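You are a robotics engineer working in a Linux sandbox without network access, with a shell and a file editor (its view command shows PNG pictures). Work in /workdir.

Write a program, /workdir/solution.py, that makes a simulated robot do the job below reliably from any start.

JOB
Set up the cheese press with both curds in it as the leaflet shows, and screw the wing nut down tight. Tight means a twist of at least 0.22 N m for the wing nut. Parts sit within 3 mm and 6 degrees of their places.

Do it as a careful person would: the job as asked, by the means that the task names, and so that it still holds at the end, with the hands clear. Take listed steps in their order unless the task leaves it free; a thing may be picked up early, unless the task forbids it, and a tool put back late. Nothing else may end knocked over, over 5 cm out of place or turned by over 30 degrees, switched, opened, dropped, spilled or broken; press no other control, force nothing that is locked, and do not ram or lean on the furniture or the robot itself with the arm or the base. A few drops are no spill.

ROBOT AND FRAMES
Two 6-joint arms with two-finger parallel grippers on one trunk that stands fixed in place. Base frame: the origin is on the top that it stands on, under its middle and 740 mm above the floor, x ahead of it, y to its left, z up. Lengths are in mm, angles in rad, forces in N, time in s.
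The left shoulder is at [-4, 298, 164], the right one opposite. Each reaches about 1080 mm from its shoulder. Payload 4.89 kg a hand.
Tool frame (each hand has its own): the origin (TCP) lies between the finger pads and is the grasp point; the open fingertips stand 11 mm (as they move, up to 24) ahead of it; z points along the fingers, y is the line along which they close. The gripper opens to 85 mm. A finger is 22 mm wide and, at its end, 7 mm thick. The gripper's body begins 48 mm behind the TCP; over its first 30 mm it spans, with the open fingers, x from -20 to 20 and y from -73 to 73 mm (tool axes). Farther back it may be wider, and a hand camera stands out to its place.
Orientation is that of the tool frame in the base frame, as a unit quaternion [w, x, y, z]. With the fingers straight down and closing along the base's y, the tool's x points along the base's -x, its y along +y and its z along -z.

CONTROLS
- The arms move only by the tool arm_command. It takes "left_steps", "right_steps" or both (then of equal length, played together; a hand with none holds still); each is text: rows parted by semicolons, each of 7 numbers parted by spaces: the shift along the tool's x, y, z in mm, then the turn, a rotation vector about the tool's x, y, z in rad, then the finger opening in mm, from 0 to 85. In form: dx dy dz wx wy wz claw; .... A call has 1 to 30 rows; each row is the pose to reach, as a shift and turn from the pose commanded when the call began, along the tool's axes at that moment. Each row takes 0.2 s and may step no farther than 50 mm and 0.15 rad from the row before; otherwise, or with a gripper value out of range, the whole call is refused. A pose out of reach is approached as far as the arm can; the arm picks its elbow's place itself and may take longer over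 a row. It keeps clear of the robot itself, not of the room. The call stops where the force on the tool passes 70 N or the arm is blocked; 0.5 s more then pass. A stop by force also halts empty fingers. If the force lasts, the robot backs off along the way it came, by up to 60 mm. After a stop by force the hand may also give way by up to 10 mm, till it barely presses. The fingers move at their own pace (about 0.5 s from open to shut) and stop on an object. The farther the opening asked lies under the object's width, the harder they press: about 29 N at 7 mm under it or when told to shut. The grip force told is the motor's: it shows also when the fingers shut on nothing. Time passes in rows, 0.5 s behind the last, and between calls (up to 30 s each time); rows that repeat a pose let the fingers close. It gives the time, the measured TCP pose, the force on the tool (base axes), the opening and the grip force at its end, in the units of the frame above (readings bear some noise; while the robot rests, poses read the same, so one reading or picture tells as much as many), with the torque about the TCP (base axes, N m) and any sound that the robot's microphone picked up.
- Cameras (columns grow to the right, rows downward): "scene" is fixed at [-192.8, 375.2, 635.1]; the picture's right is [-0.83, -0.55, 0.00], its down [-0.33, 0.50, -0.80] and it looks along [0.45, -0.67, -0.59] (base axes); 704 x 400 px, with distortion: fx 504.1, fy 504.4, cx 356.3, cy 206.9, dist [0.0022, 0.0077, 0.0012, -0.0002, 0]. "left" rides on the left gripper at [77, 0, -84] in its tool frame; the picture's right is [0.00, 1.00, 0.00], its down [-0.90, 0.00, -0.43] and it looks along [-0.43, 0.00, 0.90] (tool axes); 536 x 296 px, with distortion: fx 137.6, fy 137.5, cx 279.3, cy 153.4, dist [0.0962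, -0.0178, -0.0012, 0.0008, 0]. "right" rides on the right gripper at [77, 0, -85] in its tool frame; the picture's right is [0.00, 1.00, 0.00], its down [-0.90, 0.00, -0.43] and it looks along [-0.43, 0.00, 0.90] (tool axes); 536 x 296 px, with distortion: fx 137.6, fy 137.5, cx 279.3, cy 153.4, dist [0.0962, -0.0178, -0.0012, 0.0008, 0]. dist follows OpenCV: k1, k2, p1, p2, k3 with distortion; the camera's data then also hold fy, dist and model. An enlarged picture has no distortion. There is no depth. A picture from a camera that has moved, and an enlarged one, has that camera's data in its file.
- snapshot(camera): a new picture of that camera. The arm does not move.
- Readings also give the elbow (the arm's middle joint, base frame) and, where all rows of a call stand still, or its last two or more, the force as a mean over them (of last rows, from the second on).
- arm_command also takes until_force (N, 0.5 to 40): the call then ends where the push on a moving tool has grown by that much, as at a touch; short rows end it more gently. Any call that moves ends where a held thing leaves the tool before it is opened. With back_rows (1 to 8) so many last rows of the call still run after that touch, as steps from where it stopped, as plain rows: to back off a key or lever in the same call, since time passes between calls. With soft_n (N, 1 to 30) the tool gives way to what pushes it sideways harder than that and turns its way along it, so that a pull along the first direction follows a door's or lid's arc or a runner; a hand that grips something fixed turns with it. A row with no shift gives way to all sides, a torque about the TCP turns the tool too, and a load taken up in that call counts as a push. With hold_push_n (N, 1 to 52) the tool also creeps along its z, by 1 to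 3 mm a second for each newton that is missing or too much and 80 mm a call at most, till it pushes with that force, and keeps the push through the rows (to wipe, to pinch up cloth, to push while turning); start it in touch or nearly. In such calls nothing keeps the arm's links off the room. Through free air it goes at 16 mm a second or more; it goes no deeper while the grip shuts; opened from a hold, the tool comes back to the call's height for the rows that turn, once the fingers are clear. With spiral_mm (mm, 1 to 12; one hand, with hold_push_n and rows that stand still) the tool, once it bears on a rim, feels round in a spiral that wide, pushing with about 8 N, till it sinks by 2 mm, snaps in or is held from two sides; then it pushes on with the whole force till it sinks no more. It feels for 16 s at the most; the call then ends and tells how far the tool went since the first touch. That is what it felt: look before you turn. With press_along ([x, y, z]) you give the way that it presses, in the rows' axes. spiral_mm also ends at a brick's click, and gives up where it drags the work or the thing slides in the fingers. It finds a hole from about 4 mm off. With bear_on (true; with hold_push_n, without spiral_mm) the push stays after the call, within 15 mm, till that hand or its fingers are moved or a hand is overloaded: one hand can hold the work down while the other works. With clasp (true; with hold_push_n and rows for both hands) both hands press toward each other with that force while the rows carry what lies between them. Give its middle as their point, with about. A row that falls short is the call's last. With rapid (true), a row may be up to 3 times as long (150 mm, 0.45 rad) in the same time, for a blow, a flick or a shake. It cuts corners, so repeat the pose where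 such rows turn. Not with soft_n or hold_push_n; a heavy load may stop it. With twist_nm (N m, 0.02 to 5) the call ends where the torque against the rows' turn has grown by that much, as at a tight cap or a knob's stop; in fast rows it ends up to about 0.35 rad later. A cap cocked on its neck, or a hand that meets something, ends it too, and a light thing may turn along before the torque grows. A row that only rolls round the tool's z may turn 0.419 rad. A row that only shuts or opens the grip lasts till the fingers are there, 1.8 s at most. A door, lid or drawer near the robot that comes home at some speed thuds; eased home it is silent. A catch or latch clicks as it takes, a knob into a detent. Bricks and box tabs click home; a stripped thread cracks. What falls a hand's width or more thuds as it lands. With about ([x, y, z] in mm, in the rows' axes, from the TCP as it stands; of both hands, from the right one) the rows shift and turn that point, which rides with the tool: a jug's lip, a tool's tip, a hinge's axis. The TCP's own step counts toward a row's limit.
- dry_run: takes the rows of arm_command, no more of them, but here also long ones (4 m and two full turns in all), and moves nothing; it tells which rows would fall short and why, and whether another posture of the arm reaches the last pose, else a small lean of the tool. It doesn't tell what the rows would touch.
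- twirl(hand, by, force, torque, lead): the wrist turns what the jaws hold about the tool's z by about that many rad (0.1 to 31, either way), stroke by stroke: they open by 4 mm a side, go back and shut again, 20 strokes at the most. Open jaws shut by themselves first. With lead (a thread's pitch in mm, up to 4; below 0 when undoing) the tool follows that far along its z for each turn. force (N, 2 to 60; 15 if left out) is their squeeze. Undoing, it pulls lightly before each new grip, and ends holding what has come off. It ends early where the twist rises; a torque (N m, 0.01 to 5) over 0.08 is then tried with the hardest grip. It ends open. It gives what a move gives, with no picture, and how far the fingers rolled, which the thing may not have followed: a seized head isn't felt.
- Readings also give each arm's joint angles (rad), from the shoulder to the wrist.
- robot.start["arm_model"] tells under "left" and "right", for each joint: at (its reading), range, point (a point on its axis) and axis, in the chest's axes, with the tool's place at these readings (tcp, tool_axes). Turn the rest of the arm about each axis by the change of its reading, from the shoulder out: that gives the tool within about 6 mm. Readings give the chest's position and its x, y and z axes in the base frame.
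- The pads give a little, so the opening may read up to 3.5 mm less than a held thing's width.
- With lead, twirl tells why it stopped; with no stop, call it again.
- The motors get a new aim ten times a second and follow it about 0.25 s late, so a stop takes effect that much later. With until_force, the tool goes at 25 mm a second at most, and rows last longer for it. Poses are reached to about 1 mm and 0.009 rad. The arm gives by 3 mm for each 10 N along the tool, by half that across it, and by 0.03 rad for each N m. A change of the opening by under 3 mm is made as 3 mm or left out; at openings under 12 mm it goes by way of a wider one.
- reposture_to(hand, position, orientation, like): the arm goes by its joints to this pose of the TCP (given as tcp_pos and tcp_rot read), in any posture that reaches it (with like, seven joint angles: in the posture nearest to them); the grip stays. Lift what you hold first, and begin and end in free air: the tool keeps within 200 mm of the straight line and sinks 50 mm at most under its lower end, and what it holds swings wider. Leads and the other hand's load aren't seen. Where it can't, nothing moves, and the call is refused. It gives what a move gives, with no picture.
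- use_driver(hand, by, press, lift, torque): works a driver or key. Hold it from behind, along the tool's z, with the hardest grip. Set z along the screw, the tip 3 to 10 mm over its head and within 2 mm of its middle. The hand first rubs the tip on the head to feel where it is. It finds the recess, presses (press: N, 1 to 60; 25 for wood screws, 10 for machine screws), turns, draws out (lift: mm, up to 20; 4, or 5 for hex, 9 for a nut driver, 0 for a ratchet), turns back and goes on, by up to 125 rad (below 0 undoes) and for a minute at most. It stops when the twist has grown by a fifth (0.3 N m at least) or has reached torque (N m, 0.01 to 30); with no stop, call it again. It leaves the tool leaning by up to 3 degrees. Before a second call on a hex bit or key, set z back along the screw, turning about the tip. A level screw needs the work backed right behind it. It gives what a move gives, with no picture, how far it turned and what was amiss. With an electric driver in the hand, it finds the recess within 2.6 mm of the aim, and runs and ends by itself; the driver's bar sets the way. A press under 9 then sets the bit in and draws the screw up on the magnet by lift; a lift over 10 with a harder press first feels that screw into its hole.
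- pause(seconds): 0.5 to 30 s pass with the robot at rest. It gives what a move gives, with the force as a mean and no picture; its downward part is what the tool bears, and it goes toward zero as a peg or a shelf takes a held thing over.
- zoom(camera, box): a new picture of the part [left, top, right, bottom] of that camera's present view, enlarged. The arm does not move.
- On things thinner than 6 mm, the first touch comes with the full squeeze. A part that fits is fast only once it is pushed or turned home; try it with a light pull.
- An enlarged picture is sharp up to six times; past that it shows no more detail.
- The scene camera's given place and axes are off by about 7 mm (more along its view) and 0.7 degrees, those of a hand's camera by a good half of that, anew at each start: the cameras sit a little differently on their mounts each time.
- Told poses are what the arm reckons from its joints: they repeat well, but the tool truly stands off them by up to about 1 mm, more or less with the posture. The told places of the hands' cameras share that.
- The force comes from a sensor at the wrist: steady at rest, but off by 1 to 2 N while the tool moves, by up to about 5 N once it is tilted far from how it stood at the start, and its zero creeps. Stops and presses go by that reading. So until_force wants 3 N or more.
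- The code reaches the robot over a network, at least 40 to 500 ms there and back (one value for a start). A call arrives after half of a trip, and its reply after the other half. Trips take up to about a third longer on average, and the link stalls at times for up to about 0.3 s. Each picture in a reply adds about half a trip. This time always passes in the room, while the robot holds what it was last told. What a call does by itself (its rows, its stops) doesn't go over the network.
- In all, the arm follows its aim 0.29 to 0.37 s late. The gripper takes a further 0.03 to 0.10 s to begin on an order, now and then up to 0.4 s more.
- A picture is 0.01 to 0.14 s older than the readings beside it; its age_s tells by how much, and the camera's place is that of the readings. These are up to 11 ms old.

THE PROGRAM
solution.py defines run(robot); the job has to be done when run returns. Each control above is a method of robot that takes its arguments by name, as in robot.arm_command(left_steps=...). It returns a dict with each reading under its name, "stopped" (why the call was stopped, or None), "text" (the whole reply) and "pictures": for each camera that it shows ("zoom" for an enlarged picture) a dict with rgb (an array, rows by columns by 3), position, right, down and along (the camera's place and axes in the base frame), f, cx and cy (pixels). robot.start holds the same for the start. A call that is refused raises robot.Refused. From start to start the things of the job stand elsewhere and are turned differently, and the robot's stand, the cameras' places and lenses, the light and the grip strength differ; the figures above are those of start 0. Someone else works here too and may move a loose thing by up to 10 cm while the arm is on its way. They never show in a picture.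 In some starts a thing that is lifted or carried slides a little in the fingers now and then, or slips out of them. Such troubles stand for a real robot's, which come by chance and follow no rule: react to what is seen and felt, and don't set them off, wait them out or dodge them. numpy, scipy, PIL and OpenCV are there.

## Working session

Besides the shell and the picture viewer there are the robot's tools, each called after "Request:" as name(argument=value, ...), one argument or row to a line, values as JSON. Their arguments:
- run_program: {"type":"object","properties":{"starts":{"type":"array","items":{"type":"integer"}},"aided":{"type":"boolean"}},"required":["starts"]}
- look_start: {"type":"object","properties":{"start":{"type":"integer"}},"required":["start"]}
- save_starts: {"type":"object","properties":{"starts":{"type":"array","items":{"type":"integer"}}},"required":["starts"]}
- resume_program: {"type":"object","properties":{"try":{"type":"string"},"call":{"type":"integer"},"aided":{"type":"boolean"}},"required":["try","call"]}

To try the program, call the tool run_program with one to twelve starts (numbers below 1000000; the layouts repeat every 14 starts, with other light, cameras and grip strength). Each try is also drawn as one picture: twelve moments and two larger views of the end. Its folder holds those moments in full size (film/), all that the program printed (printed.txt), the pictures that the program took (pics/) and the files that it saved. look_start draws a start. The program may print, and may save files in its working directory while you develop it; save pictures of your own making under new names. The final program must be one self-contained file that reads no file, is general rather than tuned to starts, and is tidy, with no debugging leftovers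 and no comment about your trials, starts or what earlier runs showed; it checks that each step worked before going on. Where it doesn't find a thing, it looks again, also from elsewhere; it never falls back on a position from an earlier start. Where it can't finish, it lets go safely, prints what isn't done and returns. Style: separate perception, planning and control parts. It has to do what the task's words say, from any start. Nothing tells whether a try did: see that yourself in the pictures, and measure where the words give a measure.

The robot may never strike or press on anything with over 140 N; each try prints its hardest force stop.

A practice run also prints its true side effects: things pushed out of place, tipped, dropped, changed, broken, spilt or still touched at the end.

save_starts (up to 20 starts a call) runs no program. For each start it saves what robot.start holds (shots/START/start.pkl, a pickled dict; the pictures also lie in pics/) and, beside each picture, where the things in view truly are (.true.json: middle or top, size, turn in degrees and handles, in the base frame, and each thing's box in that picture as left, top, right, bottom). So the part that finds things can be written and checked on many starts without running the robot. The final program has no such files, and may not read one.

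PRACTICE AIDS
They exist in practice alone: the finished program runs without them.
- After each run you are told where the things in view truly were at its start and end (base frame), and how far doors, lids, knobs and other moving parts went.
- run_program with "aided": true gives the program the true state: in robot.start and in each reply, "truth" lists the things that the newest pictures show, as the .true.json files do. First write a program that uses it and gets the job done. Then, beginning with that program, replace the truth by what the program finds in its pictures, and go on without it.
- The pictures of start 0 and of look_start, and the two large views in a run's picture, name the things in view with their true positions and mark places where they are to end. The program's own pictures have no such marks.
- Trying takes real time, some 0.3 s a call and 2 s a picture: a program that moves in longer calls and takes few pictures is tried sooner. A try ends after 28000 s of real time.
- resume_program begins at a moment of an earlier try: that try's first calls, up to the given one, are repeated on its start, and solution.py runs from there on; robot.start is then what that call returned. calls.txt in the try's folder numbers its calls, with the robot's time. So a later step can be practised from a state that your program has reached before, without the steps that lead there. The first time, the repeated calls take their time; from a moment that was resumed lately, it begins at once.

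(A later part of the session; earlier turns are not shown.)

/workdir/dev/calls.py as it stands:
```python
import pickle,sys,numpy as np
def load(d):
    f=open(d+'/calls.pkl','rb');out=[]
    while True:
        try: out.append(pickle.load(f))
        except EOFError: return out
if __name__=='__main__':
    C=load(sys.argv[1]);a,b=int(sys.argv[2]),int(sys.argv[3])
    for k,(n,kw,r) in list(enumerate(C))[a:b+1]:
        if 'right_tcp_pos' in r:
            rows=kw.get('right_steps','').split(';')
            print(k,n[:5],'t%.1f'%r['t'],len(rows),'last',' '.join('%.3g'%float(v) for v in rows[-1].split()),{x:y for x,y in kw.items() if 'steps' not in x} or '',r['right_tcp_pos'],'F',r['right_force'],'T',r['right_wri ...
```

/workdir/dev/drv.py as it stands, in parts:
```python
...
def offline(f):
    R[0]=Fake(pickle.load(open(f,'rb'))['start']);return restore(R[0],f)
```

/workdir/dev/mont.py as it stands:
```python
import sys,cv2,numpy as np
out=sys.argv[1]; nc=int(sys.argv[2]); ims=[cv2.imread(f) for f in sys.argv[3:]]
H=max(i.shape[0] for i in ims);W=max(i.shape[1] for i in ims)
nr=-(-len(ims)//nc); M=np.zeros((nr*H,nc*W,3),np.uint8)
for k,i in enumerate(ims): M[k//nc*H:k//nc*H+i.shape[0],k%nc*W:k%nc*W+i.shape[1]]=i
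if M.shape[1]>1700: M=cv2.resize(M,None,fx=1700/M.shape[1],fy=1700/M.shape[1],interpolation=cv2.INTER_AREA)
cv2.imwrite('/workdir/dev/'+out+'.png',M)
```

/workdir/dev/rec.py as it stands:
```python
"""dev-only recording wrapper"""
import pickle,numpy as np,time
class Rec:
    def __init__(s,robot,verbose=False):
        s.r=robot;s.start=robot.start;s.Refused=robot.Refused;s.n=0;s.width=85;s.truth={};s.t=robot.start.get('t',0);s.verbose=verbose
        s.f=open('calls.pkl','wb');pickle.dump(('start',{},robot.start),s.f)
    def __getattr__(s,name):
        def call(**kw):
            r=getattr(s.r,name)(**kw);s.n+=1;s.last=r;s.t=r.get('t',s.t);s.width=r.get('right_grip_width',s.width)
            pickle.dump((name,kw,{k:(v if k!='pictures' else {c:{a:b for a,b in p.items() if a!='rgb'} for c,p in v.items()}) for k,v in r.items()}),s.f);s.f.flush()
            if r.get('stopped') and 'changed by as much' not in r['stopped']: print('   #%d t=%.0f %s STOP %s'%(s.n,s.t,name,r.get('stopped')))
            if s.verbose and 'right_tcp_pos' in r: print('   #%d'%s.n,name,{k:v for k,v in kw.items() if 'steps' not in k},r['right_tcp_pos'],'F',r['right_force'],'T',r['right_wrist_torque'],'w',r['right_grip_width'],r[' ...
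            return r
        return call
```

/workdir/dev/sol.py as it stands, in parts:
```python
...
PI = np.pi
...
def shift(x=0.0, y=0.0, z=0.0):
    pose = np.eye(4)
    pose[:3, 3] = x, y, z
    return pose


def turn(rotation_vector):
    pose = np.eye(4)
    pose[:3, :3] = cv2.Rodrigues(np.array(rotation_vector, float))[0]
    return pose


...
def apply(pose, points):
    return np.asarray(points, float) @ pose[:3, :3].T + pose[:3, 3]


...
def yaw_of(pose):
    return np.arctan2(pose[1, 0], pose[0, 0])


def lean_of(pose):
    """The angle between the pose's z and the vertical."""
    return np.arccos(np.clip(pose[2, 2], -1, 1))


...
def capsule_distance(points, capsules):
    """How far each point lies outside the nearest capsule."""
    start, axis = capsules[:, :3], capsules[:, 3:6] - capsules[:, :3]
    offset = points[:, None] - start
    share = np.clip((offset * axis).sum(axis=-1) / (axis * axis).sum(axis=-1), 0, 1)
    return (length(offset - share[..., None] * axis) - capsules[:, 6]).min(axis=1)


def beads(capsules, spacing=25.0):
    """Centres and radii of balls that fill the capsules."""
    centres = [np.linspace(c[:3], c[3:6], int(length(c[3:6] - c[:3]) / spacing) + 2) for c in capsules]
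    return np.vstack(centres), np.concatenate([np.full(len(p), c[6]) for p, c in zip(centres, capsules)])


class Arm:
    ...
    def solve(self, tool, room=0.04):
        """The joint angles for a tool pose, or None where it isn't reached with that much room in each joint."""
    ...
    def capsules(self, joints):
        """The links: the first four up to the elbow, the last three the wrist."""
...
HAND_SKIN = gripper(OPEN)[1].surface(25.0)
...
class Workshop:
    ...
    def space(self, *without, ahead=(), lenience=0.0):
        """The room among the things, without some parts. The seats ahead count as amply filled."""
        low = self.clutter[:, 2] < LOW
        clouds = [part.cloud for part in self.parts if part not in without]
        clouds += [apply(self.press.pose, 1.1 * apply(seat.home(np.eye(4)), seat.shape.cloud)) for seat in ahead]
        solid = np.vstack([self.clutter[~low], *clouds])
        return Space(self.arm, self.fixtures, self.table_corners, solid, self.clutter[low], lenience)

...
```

View /workdir/dev/out.png

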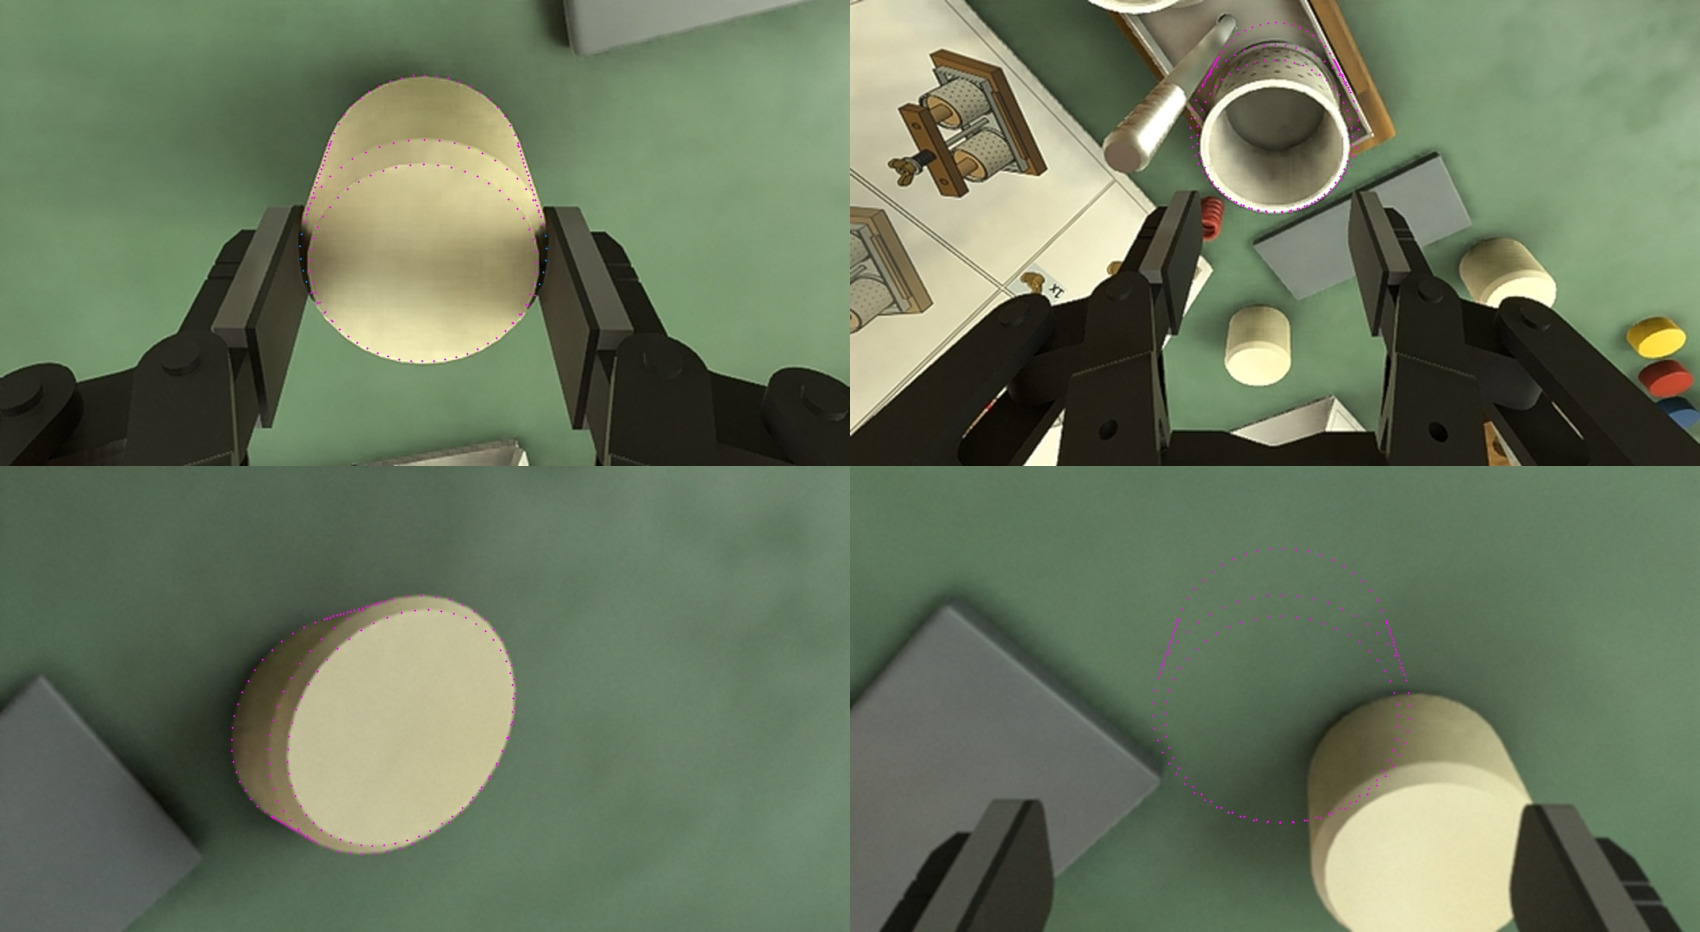

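```bash
cd /workdir/dev; cat > v7.py <<'EOF'
from drv import *
from calls import load
import glob
d='../runs/038_start88'
C=load(d)
def P(r):
    w,x,y,z=r['right_tcp_rot'];return shift(*r['right_tcp_pos'])@turn(Rotation.from_quat([x,y,z,w]).as_rotvec())
w=offline(glob.glob(d+'/state_471_stock.pkl')[0])
sp=w.space()
def own(T):
    j=w.arm.solve(T,-.1);links=w.arm.capsules(j);skin=apply(T,HAND_SKIN);c,r=beads(links[4:]);wr=r>=40
    return [np.round([capsule_distance(skin,links[k:k+1]).min() for k in range(3)]),np.round([(capsule_distance(c[wr],links[k:k+1])-r[wr]).min() for k in range(3)]),j.round(2)]
for k in (473,505,537,569,570,573):
  if C[k][0]!='arm_command': continue
  j=k-1
  while 'right_tcp_pos' not in C[j][2]: j-=1
  p0=P(C[j][2])
  for row in C[k][1]['right_steps'].split(';')[-4:-1]:
    v=np.array(row.split(),float);T=p0@shift(*v[:3])@turn(v[3:6])
    print(k,T[:3,3].round(),'tilt %.0f yaw %.0f'%(np.degrees(PI-lean_of(T)),np.degrees(yaw_of(T))),*own(T))
  T=P(C[k][2]);print(' meas',T[:3,3].round(),'tilt %.0f yaw %.0f'%(np.degrees(PI-lean_of(T)),np.degrees(yaw_of(T))),*own(T),C[k][2]['stopped']);print([l for l in C[k][2]['text'].split('\n') if not l.startswith(('left','right','chest','t:'))])
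EOF
python3 v7.py; python3 mont.py out 1 ../runs/038_start88/v802_refit_rod.jpg
```

```text
473 [ 213. -422.  149.] tilt 37 yaw -34 [73. 45. 58.] [159. 138. 148.] [-0.78 -0.47  2.41  1.3   1.69  2.99]
473 [ 213. -422.  133.] tilt 37 yaw -34 [73. 44. 57.] [154. 131. 141.] [-0.78 -0.44  2.44  1.36  1.69  2.99]
473 [ 213. -422.  133.] tilt 37 yaw -34 [73. 44. 57.] [154. 131. 141.] [-0.78 -0.44  2.44  1.36  1.69  2.99]
 meas [ 213. -422.  173.] tilt 37 yaw -34 [75. 51. 64.] [169. 151. 160.] [-0.78 -0.49  2.36  1.22  1.69  2.99] None
[]
505 [ 213. -422.  150.] tilt 37 yaw -34 [73. 45. 58.] [160. 139. 149.] [-0.78 -0.47  2.41  1.3   1.69  2.99]
505 [ 213. -422.  134.] tilt 37 yaw -34 [73. 44. 57.] [154. 132. 142.] [-0.78 -0.44  2.44  1.35  1.69  2.99]
505 [ 213. -422.  134.] tilt 37 yaw -34 [73. 44. 57.] [154. 132. 142.] [-0.78 -0.44  2.44  1.35  1.69  2.99]
 meas [ 212. -422.  174.] tilt 37 yaw -34 [74. 51. 64.] [169. 151. 160.] [-0.78 -0.49  2.36  1.22  1.69  2.99] None
[]
537 [ 213. -421.  149.] tilt 37 yaw -34 [73. 44. 58.] [159. 138. 148.] [-0.78 -0.47  2.41  1.3   1.68  2.99]
537 [ 213. -421.  133.] tilt 37 yaw -34 [73. 43. 56.] [154. 131. 141.] [-0.78 -0.45  2.44  1.35  1.68  2.99]
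537 [ 213. -421.  133.] tilt 37 yaw -34 [73. 43. 56.] [154. 131. 141.] [-0.78 -0.45  2.44  1.35  1.68  2.99]
 meas [ 213. -422.  178.] tilt 37 yaw -34 [75. 52. 65.] [171. 153. 162.] [-0.78 -0.5   2.35  1.21  1.68  2.99] None
[]
569 [ 213. -421.  149.] tilt 37 yaw -34 [73. 45. 58.] [160. 139. 149.] [-0.78 -0.46  2.41  1.3   1.68  2.99]
569 [ 213. -421.  133.] tilt 37 yaw -34 [73. 44. 57.] [154. 131. 142.] [-0.78 -0.44  2.44  1.35  1.68  2.99]
569 [ 213. -421.  133.] tilt 37 yaw -34 [73. 44. 57.] [154. 131. 142.] [-0.78 -0.44  2.44  1.35  1.68  2.99]
 meas [ 213. -421.  133.] tilt 37 yaw -34 [73. 43. 57.] [154. 131. 141.] [-0.78 -0.44  2.44  1.35  1.68  2.99] None
[]
573 [ 198. -503.   59.] tilt 37 yaw -34 [102.  77.  87.] [130. 136. 124.] [-1.01 -0.21  2.54  1.73  1.82  2.79]
573 [ 195. -501.   55.] tilt 37 yaw -34 [99. 75. 85.] [125. 132. 120.] [-1.02 -0.21  2.56  1.74  1.83  2.79]
573 [ 195. -501.   55.] tilt 37 yaw -34 [99. 75. 85.] [125. 132. 120.] [-1.02 -0.21  2.56  1.74  1.83  2.79]
 meas [ 195. -501.   56.] tilt 37 yaw -34 [99. 75. 85.] [125. 132. 120.] [-1.02 -0.21  2.56  1.74  1.83  2.79] None
[]
```

View /workdir/dev/out.png

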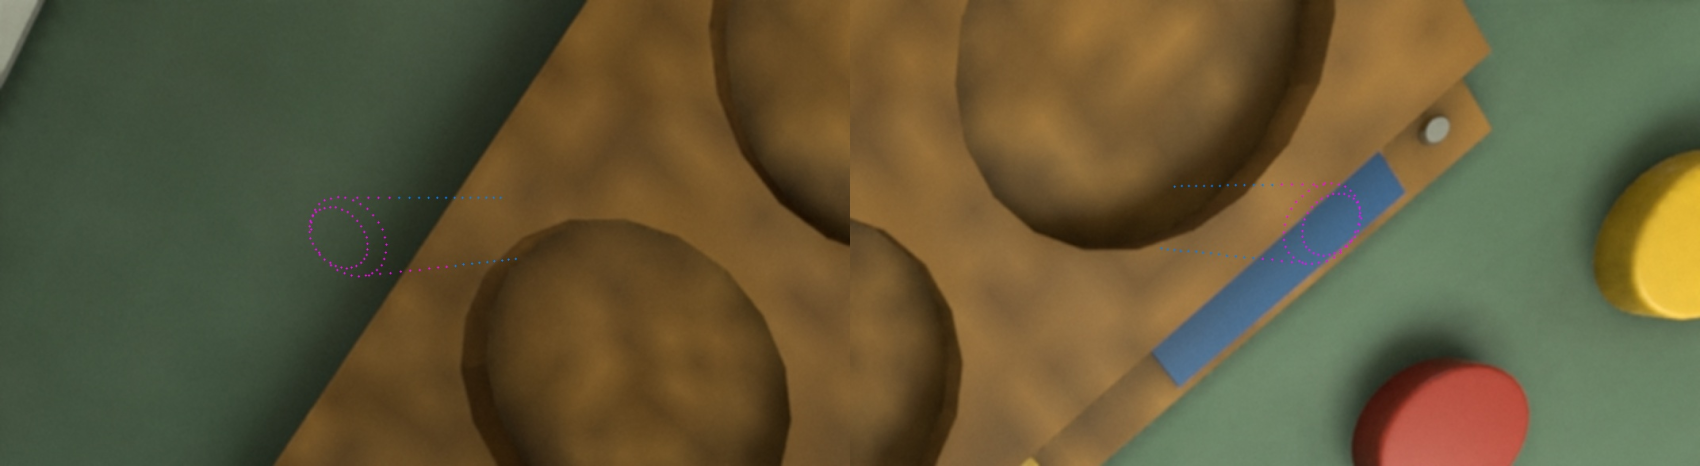

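```bash
cd /workdir; wc -l src/*.py; cat src/s0_geometry.py
```

```text
   330 src/s0_geometry.py
   238 src/s1a_fit.py
   258 src/s1b_scan.py
   102 src/s2a_arm.py
   458 src/s2b_plan.py
   177 src/s3_control.py
   675 src/s4_job.py
  2238 total
"""Assemble the cheese press as its leaflet shows and screw the wing nut tight.

The right hand does the work and looks with its own camera; the left one stands aside.
Lengths are in mm and angles in rad. A pose is a 4 x 4 matrix in the base frame.

    GEOMETRY    poses and the shapes of the kit and the hand
    PERCEPTION  finding the parts and fitting their outlines to pictures
    PLANNING    arm kinematics, clearances, grasps and paths
    CONTROL     moving, gripping, feeling and taking pictures
    THE JOB     the leaflet's steps, each with its check
"""
import collections
import contextlib
import copy
import functools
import itertools
from dataclasses import dataclass, field, replace

import cv2
import numpy as np
from scipy import ndimage
from scipy.spatial import cKDTree
from scipy.spatial.transform import Rotation

# ======================================================================================
# GEOMETRY
# ======================================================================================

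PI = np.pi
X, Y, Z = np.eye(3)


def shift(x=0.0, y=0.0, z=0.0):
    pose = np.eye(4)
    pose[:3, 3] = x, y, z
    return pose


def turn(rotation_vector):
    pose = np.eye(4)
    pose[:3, :3] = cv2.Rodrigues(np.array(rotation_vector, float))[0]
    return pose


def placed(position, yaw=0.0):
    return shift(*position) @ turn(Z * yaw)


def inverse(pose):
    result = np.eye(4)
    result[:3, :3] = pose[:3, :3].T
    result[:3, 3] = -pose[:3, :3].T @ pose[:3, 3]
    return result


def apply(pose, points):
    return np.asarray(points, float) @ pose[:3, :3].T + pose[:3, 3]


def rotation_of(pose):
    return Rotation.from_matrix(pose[:3, :3]).as_rotvec()


def yaw_of(pose):
    return np.arctan2(pose[1, 0], pose[0, 0])


def lean_of(pose):
    """The angle between the pose's z and the vertical."""
    return np.arccos(np.clip(pose[2, 2], -1, 1))


def wrapped(angle, period=2 * PI):
    return (angle + period / 2) % period - period / 2


def length(vectors):
    return np.linalg.norm(vectors, axis=-1)


def unit(vectors):
    return vectors / (length(vectors)[..., None] + 1e-12)


def flat_gap(pose, other):
    return length(pose[:2, 3] - other[:2, 3])


def between(start, end, share):
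    """The pose at that share of the straight way from start to end."""
    pose = start @ turn(rotation_of(inverse(start) @ end) * share)
    pose[:3, 3] = start[:3, 3] + share * (end[:3, 3] - start[:3, 3])
    return pose


def tool_down(position, heading, tilt=0.0):
    """A hand that points down, with its camera looking toward heading; tilt raises that look."""
    return placed(position, heading) @ turn(Y * (PI - tilt))


class Solid:
    """A union of boxes (x0, x1, y0, y1, z0, z1) and upright tubes (x, y, bore, radius, z0, z1)."""

    def __init__(self, boxes=(), tubes=()):
        boxes = np.sort(np.array(boxes, float).reshape(-1, 3, 2), axis=2)
        self.low, self.high = boxes[..., 0], boxes[..., 1]
        self.tubes = np.array(tubes, float).reshape(-1, 6)
        around = [[(x - r, x + r), (y - r, y + r), (z0, z1)] for x, y, _, r, z0, z1 in self.tubes]
        self.corners = np.array([corner for box in [*boxes, *around] for corner in itertools.product(*box)])
        self.bounds = self.corners.min(axis=0), self.corners.max(axis=0)

    def distance(self, points):
        """How far each point lies outside; below zero inside."""
        points = points[:, None]
        over = np.maximum(self.low - points, points - self.high)
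        x, y, bore, radius, z0, z1 = self.tubes.T
        radial = np.hypot(points[..., 0] - x, points[..., 1] - y)
        ring = np.stack([np.maximum(radial - radius, np.where(bore > 0, bore - radial, -radius)),
                         np.maximum(z0 - points[..., 2], points[..., 2] - z1)], axis=-1)
        gaps = [length(np.maximum(d, 0)) + np.minimum(d.max(axis=-1), 0) for d in (over, ring)]
        return np.hstack(gaps).min(axis=1)

    def hides(self, points, eye, grow):
        """Whether the solid, grown by that much, stands between each point and the eye."""
        points = points[:, None]
        ray = eye - points + 1e-7
        a, b = (self.low - grow - points) / ray, (self.high + grow - points) / ray
        enter, leave = np.minimum(a, b).max(axis=-1), np.maximum(a, b).min(axis=-1)
        hidden = (np.maximum(enter, 0) < np.minimum(leave, 1)).any(axis=1)

        x, y, bore, radius, z0, z1 = self.tubes.T
        a, b = (z0 - grow - points[..., 2]) / ray[..., 2], (z1 + grow - points[..., 2]) / ray[..., 2]
        dx, dy = points[..., 0] - x, points[..., 1] - y
        square = ray[..., 0] ** 2 + ray[..., 1] ** 2
        nearest = -(dx * ray[..., 0] + dy * ray[..., 1]) / square
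        miss = (dx ** 2 + dy ** 2) / square - nearest ** 2
        outer = np.sqrt(np.maximum((radius + grow) ** 2 / square - miss, 0))
        inner = np.sqrt(np.maximum(np.where(bore > 0, bore - grow, 0) ** 2 / square - miss, 0))
        enter = np.maximum(np.maximum(np.minimum(a, b), nearest - outer), 0)
        leave = np.minimum(np.minimum(np.maximum(a, b), nearest + outer), 1)
        through_bore = (nearest - inner <= enter) & (leave <= nearest + inner)
        return hidden | ((enter < leave) & ~through_bore).any(axis=1)

    def surface(self, spacing):
        def span(a, b):
            return np.linspace(a, b, int(np.ceil((b - a) / spacing)) + 1)

        points = []
        for low, high in zip(self.low, self.high):
            grid = np.stack(np.meshgrid(*map(span, low, high)), axis=-1).reshape(-1, 3)
            points.append(grid[((grid == low) | (grid == high)).any(axis=1)])
        for x, y, bore, radius, z0, z1 in self.tubes:
            for r, z in itertools.product(span(bore, radius), span(z0, z1)):
                if r == radius or z in (z0, z1):
                    points.append(ring(r, z, x, y, count=int(2 * PI * r / spacing) + 3)[0])
        return np.vstack(points)


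def ring(radius, z, x=0.0, y=0.0, count=None):
    """Points and tangents along a level circle."""
    angle = np.linspace(0, 2 * PI, count or int(np.clip(2.5 * radius, 24, 56)), endpoint=False)
    cos, sin, zero = np.cos(angle), np.sin(angle), np.zeros_like(angle)
    return np.c_[x + radius * cos, y + radius * sin, z + zero], np.c_[-sin, cos, zero]


def line(start, end, count=None):
    start, end = np.array(start, float), np.array(end, float)
    count = count or int(np.clip(1.6 * np.sqrt(length(end - start)), 3, 24))
    share = (np.arange(count)[:, None] + 0.5) / count
    return start + share * (end - start), np.tile(unit(end - start), (count, 1))


def rectangle(half_x, half_y, z):
    corners = [(half_x, half_y, z), (-half_x, half_y, z), (-half_x, -half_y, z), (half_x, -half_y, z)]
    return [line(corners[k - 1], corners[k]) for k in range(4)]


def block(half_x, half_y, z0, z1):
    uprights = [line((sx * half_x, sy * half_y, z0), (sx * half_x, sy * half_y, z1))
                for sx in (-1, 1) for sy in (-1, 1)]
    return rectangle(half_x, half_y, z0) + rectangle(half_x, half_y, z1) + uprights


class Shape:
    """A part in its own frame: it stands on z = 0 and its long side lies along x.

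    edges are its sharp edges, posts its upright cylinders (radius, z0, z1), whose outline depends
    on the eye. It looks the same again after a turn by period; 0 means that it is round. A
    reversible part is the same upside down.
    """

    def __init__(self, name, solid, edges, posts=(), period=0.0, reversible=False):
        self.name, self.solid, self.posts, self.period, self.reversible = name, solid, posts, period, reversible
        self.points = np.vstack([points for points, _ in edges])
        self.tangents = np.vstack([tangents for _, tangents in edges])
        self.cloud = solid.surface(5.0)
        self.height = self.cloud[:, 2].max()
        self.radius = length(self.cloud[:, :2]).max()
        self.scale = np.ones(3)

    def squeezed(self, width):
        """The same shape, with its outline pressed to that width along y."""
        shape = copy.copy(self)
        shape.scale = np.array([1, width / (2 * self.radius), 1])
        return shape

    def upended(self, pose):
        """The pose with the shape's top and bottom swapped."""
        return pose @ shift(z=self.height) @ turn(Y * PI)

    def guises(self, pose):
        """All poses that put the shape where this one does."""
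        if not self.period and lean_of(pose) > 0.02:
            pose = pose @ turn(Z * np.arctan2(pose[2, 1], pose[2, 0]))
        return [end @ turn(Z * spin) for end in (pose, self.upended(pose))[:1 + self.reversible]
                for spin in np.arange(0, 2 * PI - 0.01, self.period or PI / 12)]

    def outline(self, eye):
        """The edge points and their tangents that an eye at that place sees."""
        edges, eye = [(self.points, self.tangents)], eye / self.scale
        bearing, away = np.arctan2(eye[1], eye[0]), length(eye[:2])
        for radius, z0, z1 in self.posts:
            if away > 1.2 * radius:
                for side in bearing + np.array([-1, 1]) * np.arccos(radius / away):
                    x, y = radius * np.cos(side), radius * np.sin(side)
                    edges.append(line((x, y, z0), (x, y, z1), int(3 * np.sqrt(z1 - z0))))
        points, tangents = (np.vstack(column) for column in zip(*edges))
        seen = ~self.solid.hides(points, eye, -0.12)
        return points[seen] * self.scale, unit(tangents[seen] * self.scale)


def wing_edges():
    profile = [(9, 2.2), (15.3, 5), (21.8, 13.5), (21.2, 19.5), (18.5, 22), (13, 22), (9, 13)]
    return [line((end * x0, side, z0), (end * x1, side, z1))
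            for end in (-1, 1) for side in (-2.4, 2.4)
            for (x0, z0), (x1, z1) in zip(profile, profile[1:])]


BOARD_TOP, RAIL_TOP, ROD_TOP, ROD_RADIUS, PITCH = 24.0, 30.0, 180.0, 4.0, 1.25
PAN_FLOOR, MOULD_FLOOR, SEAT_OFFSET, FOLLOWER_SHOULDER = 4.0, 3.0, 52.0, 44.0

PRESS = Shape("press base",
              Solid([(-110, 110, -55, 55, 0, BOARD_TOP), (-70, 70, 43, 51, BOARD_TOP, RAIL_TOP),
                     (-70, 70, -51, -43, BOARD_TOP, RAIL_TOP)], [(0, 0, 0, ROD_RADIUS, BOARD_TOP, ROD_TOP - 1)]),
              block(110, 55, 0, BOARD_TOP) + [ring(3.05, ROD_TOP)]
              + [line((-70, y, RAIL_TOP), (70, y, RAIL_TOP)) for y in (-51, -43, 43, 51)],
              [(ROD_RADIUS, BOARD_TOP + 8, ROD_TOP - 2)], PI)
ROD_END = Shape("rod", Solid(tubes=[(0, 0, 0, ROD_RADIUS, -40, -1.8), (0, 0, 0, 3.05, -2, 0)]),
                [ring(3.05, 0, count=32), ring(ROD_RADIUS, -1.8, count=32)], [(ROD_RADIUS, -40, -2)])
PAN = Shape("whey pan",
            Solid([(-94, 94, -42, 42, 0, PAN_FLOOR), (-94, 94, 40, 42, 0, 16), (-94, 94, -42, -40, 0, 16),
                   (92, 94, -42, 42, 0, 16), (-94, -92, -42, 42, 0, 16)],
                  [(side * SEAT_OFFSET, 0, 34.5, 36.5, 0, 10) for side in (-1, 1)]),
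            block(94, 42, 0, 16) + rectangle(92, 40, 16) + [ring(4.75, PAN_FLOOR, count=32)]
            + [ring(radius, 10, side * SEAT_OFFSET, count=32) for side in (-1, 1) for radius in (34.5, 36.5)],
            period=PI)
MOULD = Shape("cheese mould", Solid(tubes=[(0, 0, 29.5, 32.5, 0, 62), (0, 0, 0, 32.5, 0, MOULD_FLOOR)]),
              [ring(32.5, 62), ring(29.5, 62), ring(32.5, 0)], [(32.5, 0, 62)])
CURD = Shape("curd", Solid(tubes=[(0, 0, 0, 27.4, 4, 38), (0, 0, 0, 24.4, 0, 42)]),
             [ring(24.4, 42), ring(27.4, 38), ring(27.4, 4), ring(24.4, 0)], [(27.4, 4, 38)], reversible=True)
FOLLOWER = Shape("follower",
                 Solid(tubes=[(0, 0, 0, 28.5, 0, 10), (0, 0, 0, 11, 10, FOLLOWER_SHOULDER),
                              (0, 0, 0, 3.9, FOLLOWER_SHOULDER, 51), (0, 0, 0, 2.3, 51, 54)]),
                 [ring(28.5, 0), ring(28.5, 10), ring(11, 10), ring(11, FOLLOWER_SHOULDER), ring(2.3, 54, count=10)],
                 [(11, 10, FOLLOWER_SHOULDER), (3.9, FOLLOWER_SHOULDER, 50)])
BAR = Shape("crossbar", Solid([(-80, 80, -15, 15, 0, 16)]),
            block(80, 15, 0, 16) + [ring(4.7, 16)] + [ring(5.3, 16, side * SEAT_OFFSET) for side in (-1, 1)],
            period=PI, reversible=True)
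SPRING = Shape("spring", Solid(tubes=[(0, 0, 6.2, 9.4, 1, 29), (0, 0, 7.3, 8.3, 0, 30)]),
               [ring(9.4, 29), ring(6.2, 29), ring(9.4, 1), ring(6.2, 1)], [(9.4, 1, 29)], reversible=True)
WASHER = Shape("washer", Solid(tubes=[(0, 0, 4.5, 14, 0, 4)]),
               [ring(14, 4, count=48), ring(4.5, 4), ring(14, 0)], reversible=True)
NUT = Shape("wing nut",
            Solid([(end * x0, end * x1, -2.3, 2.3, z0, z1) for end in (-1, 1)
                   for x0, x1, z0, z1 in ((8, 15, 5, 13), (13, 21, 13, 21.7), (10.5, 18, 9, 17))],
                  [(0, 0, 4.2, 9, 0, 11)]),
            [ring(9, 11, count=36), ring(4.2, 11), ring(9, 0)] + wing_edges(), [(9, 0, 11)], PI)
PEG_BLOCK = Shape("peg block", Solid([(-50, 50, -22, 22, 0, 10)]), block(50, 22, 0, 10), period=PI)
SLATE = Shape("slate", Solid([(-78, 78, -36, 36, 0, 8)]), block(78, 36, 0, 8), period=PI)

OPEN = 85.0


def finger_reach(opening):
    """How far the fingertips stand ahead of the TCP: they swing on links as they close."""
    return np.sqrt(57.15 ** 2 - (opening / 2 - 4.9) ** 2) - 32.3


@functools.lru_cache(maxsize=None)
def gripper(opening):
    """Solids in the tool frame: the fingertips, the rest of the hand, and what the camera sees of it."""
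    half, tip = opening / 2, finger_reach(opening)

    def pairs(*finger):
        return [(-x, x, side * max(half + y0, 0), side * min(half + y1, 73), z0, z1)
                for side in (-1, 1) for x, y0, y1, z0, z1 in finger]

    tips = pairs((11, 0, 7, tip - 38, tip), (7.5, 7, 13, tip - 40, tip - 6))
    links = pairs((15, 0, 16, tip - 50, tip - 38), (15, 0, 33, tip - 62, tip - 44), (20, -8, 42, -62, tip - 61))
    body = [(-20, 20, -73, 73, -100, -52), (-59, -30, -20, 20, -125, -82),
            (62, 102, -20, 20, -122, -82), (30, 70, -12, 12, -125, -104)]
    return Solid(tips), Solid(links + body, [(0, 0, 0, 39, -160, -98)]), Solid(tips + links + body[:1])


@dataclass(eq=False)
class Part:
    shape: Shape
    pose: np.ndarray
    match: float = 0.0   # the share of its outline that the last pictures showed where it is thought to be

    @property
    def middle(self):
        return apply(self.pose, Z * self.shape.height / 2)

    @property
    def cloud(self):
        return apply(self.pose, self.shape.cloud)

    @property
    def screen(self):
        return self.shape.solid, self.pose

    @property
    def underside(self):
        return self.cloud[:, 2].min()

    @property
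    def tipped(self):
        """Whether it lies on its side or stands on its head."""
        return all(pose[2, 2] < 0.75 for pose in (self.pose, self.shape.upended(self.pose))[:1 + self.shape.reversible])
```

```bash
cd /workdir; cat src/s2a_arm.py
```

```text
# ======================================================================================
# PLANNING
# ======================================================================================

# The mast between the arms, as capsules: two end points and a radius.
MAST = np.array([(0, 0, 0, 0, 0, 60, 52), (-70, 0, 108, 66, 0, 108, 28), (5, 0, 105, -170, 0, 890, 22)], float)


def capsule_distance(points, capsules):
    """How far each point lies outside the nearest capsule."""
    start, axis = capsules[:, :3], capsules[:, 3:6] - capsules[:, :3]
    offset = points[:, None] - start
    share = np.clip((offset * axis).sum(axis=-1) / (axis * axis).sum(axis=-1), 0, 1)
    return (length(offset - share[..., None] * axis) - capsules[:, 6]).min(axis=1)


def beads(capsules, spacing=25.0):
    """Centres and radii of balls that fill the capsules."""
    centres = [np.linspace(c[:3], c[3:6], int(length(c[3:6] - c[:3]) / spacing) + 2) for c in capsules]
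    return np.vstack(centres), np.concatenate([np.full(len(p), c[6]) for p, c in zip(centres, capsules)])


class Arm:
    """Kinematics of one arm with the elbow up and the wrist reaching outward."""

    def __init__(self, start, hand):
        chain = start["arm_model"][hand]
        joints = np.array(chain["point"])[[0, 1, 3, 4, 5, 6]]
        self.limits = np.array(chain["range"])[[0, 1, 3, 4, 5, 6]]
        self.mirror = np.diag([1.0, 1.0 if hand == "right" else -1.0, 1.0, 1.0])
        self.foot = joints[0] + start["chest position"]
        across = np.array(chain["axis"][1])
        reach = [length(np.cross(b - a, across)) for a, b in zip(joints[1:3], joints[2:4])]
        self.upper, self.fore = reach
        self.side = abs((joints[4] - joints[0]) @ across)
        self.knuckle = abs((joints[5] - joints[4]) @ chain["axis"][5])
        self.hand = abs((chain["tcp"] - joints[4]) @ chain["axis"][6])

    def frames(self, joints):
        """Poses of the shoulder, the elbow, the two wrist joints and the tool."""
        swing, lift, bend, pitch, roll, twist = joints
        shoulder = turn(Z * swing)
        elbow = shoulder @ turn(Y * lift) @ shift(z=self.upper)
        wrist = elbow @ turn(Y * bend) @ shift(z=self.fore) @ turn(-Y * pitch)
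        centre = wrist @ shift(self.knuckle, self.side)
        tool = centre @ turn(X * (PI / 2 - roll)) @ turn(Y * PI) @ turn(Z * twist) @ shift(z=self.hand)
        return [shift(*self.foot) @ self.mirror @ frame @ self.mirror
                for frame in (shoulder, elbow, wrist, centre, tool)]

    def tool(self, joints):
        return self.frames(joints)[-1]

    def solve(self, tool, room=0.04):
        """The joint angles for a tool pose, or None where it isn't reached with that much room in each joint."""
        tool = self.mirror @ shift(*-self.foot) @ tool @ self.mirror
        centre = tool[:3, 3] - self.hand * tool[:3, 2]
        if length(centre[:2]) < self.side + 20:
            return None
        swing = np.arctan2(centre[1], centre[0]) - np.arcsin(self.side / length(centre[:2]))
        tool = turn(-Z * swing) @ tool
        approach = tool[:3, 2]
        dip = np.arctan2(-approach[0], -approach[2])
        roll = np.arccos(np.clip(approach[1], -1, 1))
        twist = yaw_of(inverse(turn(Y * dip) @ turn(X * (PI / 2 - roll)) @ turn(Y * PI)) @ tool)
        wrist = tool[:3, 3] - self.hand * approach - self.knuckle * turn(Y * dip)[:3, 0]
        cosine = (wrist[0] ** 2 + wrist[2] ** 2 - self.upper ** 2 - self.fore ** 2) / (2 * self.upper * self.fore)
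        if abs(cosine) > 0.97:
            return None
        bend = np.arccos(cosine)
        lift = np.arctan2(wrist[0], wrist[2]) - np.arctan2(self.fore * np.sin(bend), self.upper + self.fore * cosine)
        joints = np.array([swing, lift, bend, lift + bend - dip, roll, twist])
        inside = (joints > self.limits[:, 0] + room) & (joints < self.limits[:, 1] - room)
        return joints if inside.all() and 0.35 < roll < PI - 0.35 else None

    def sweep(self, start, goal):
        """Poses from start to goal: a straight line if it is short, else by the joints. None if out of reach."""
        first, last = self.solve(start, -0.05), self.solve(goal)
        if first is None or last is None:
            return None
        count = int(max(length((goal - start)[:3, 3]) / 25, abs(last - first).max() / 0.15)) + 1
        if count <= 7 and length(rotation_of(inverse(start) @ goal)) < 0.5:
            return [between(start, goal, k / count) for k in range(1, count + 1)]
        return [self.tool(first + (last - first) * k / count) for k in range(1, count)] + [goal]

    def capsules(self, joints):
        """The links: the first four up to the elbow, the last three the wrist."""
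        shoulder, elbow, wrist, centre, tool = self.frames(joints)
        inward = Y * self.mirror[1, 1]

        def link(frame, start, other, end, radius):
            return [*apply(frame, start), *apply(other, end), radius]

        return np.array([link(shoulder, -150 * Z, shoulder, 20 * Z, 62),
                         link(shoulder, 38 * inward, shoulder, 158 * inward, 60),
                         link(shoulder, 138 * inward, elbow, 138 * inward, 50),
                         link(elbow, 27 * inward, elbow, 147 * inward, 55),
                         link(elbow, 7 * inward, wrist, 7 * inward, 38),
                         link(wrist, -13 * inward, wrist, 127 * inward, 40),
                         link(wrist, self.side * inward - 10 * X, centre, 10 * X, 40),
                         link(tool, -(self.hand + 20) * Z, tool, -165 * Z, 40)])
```

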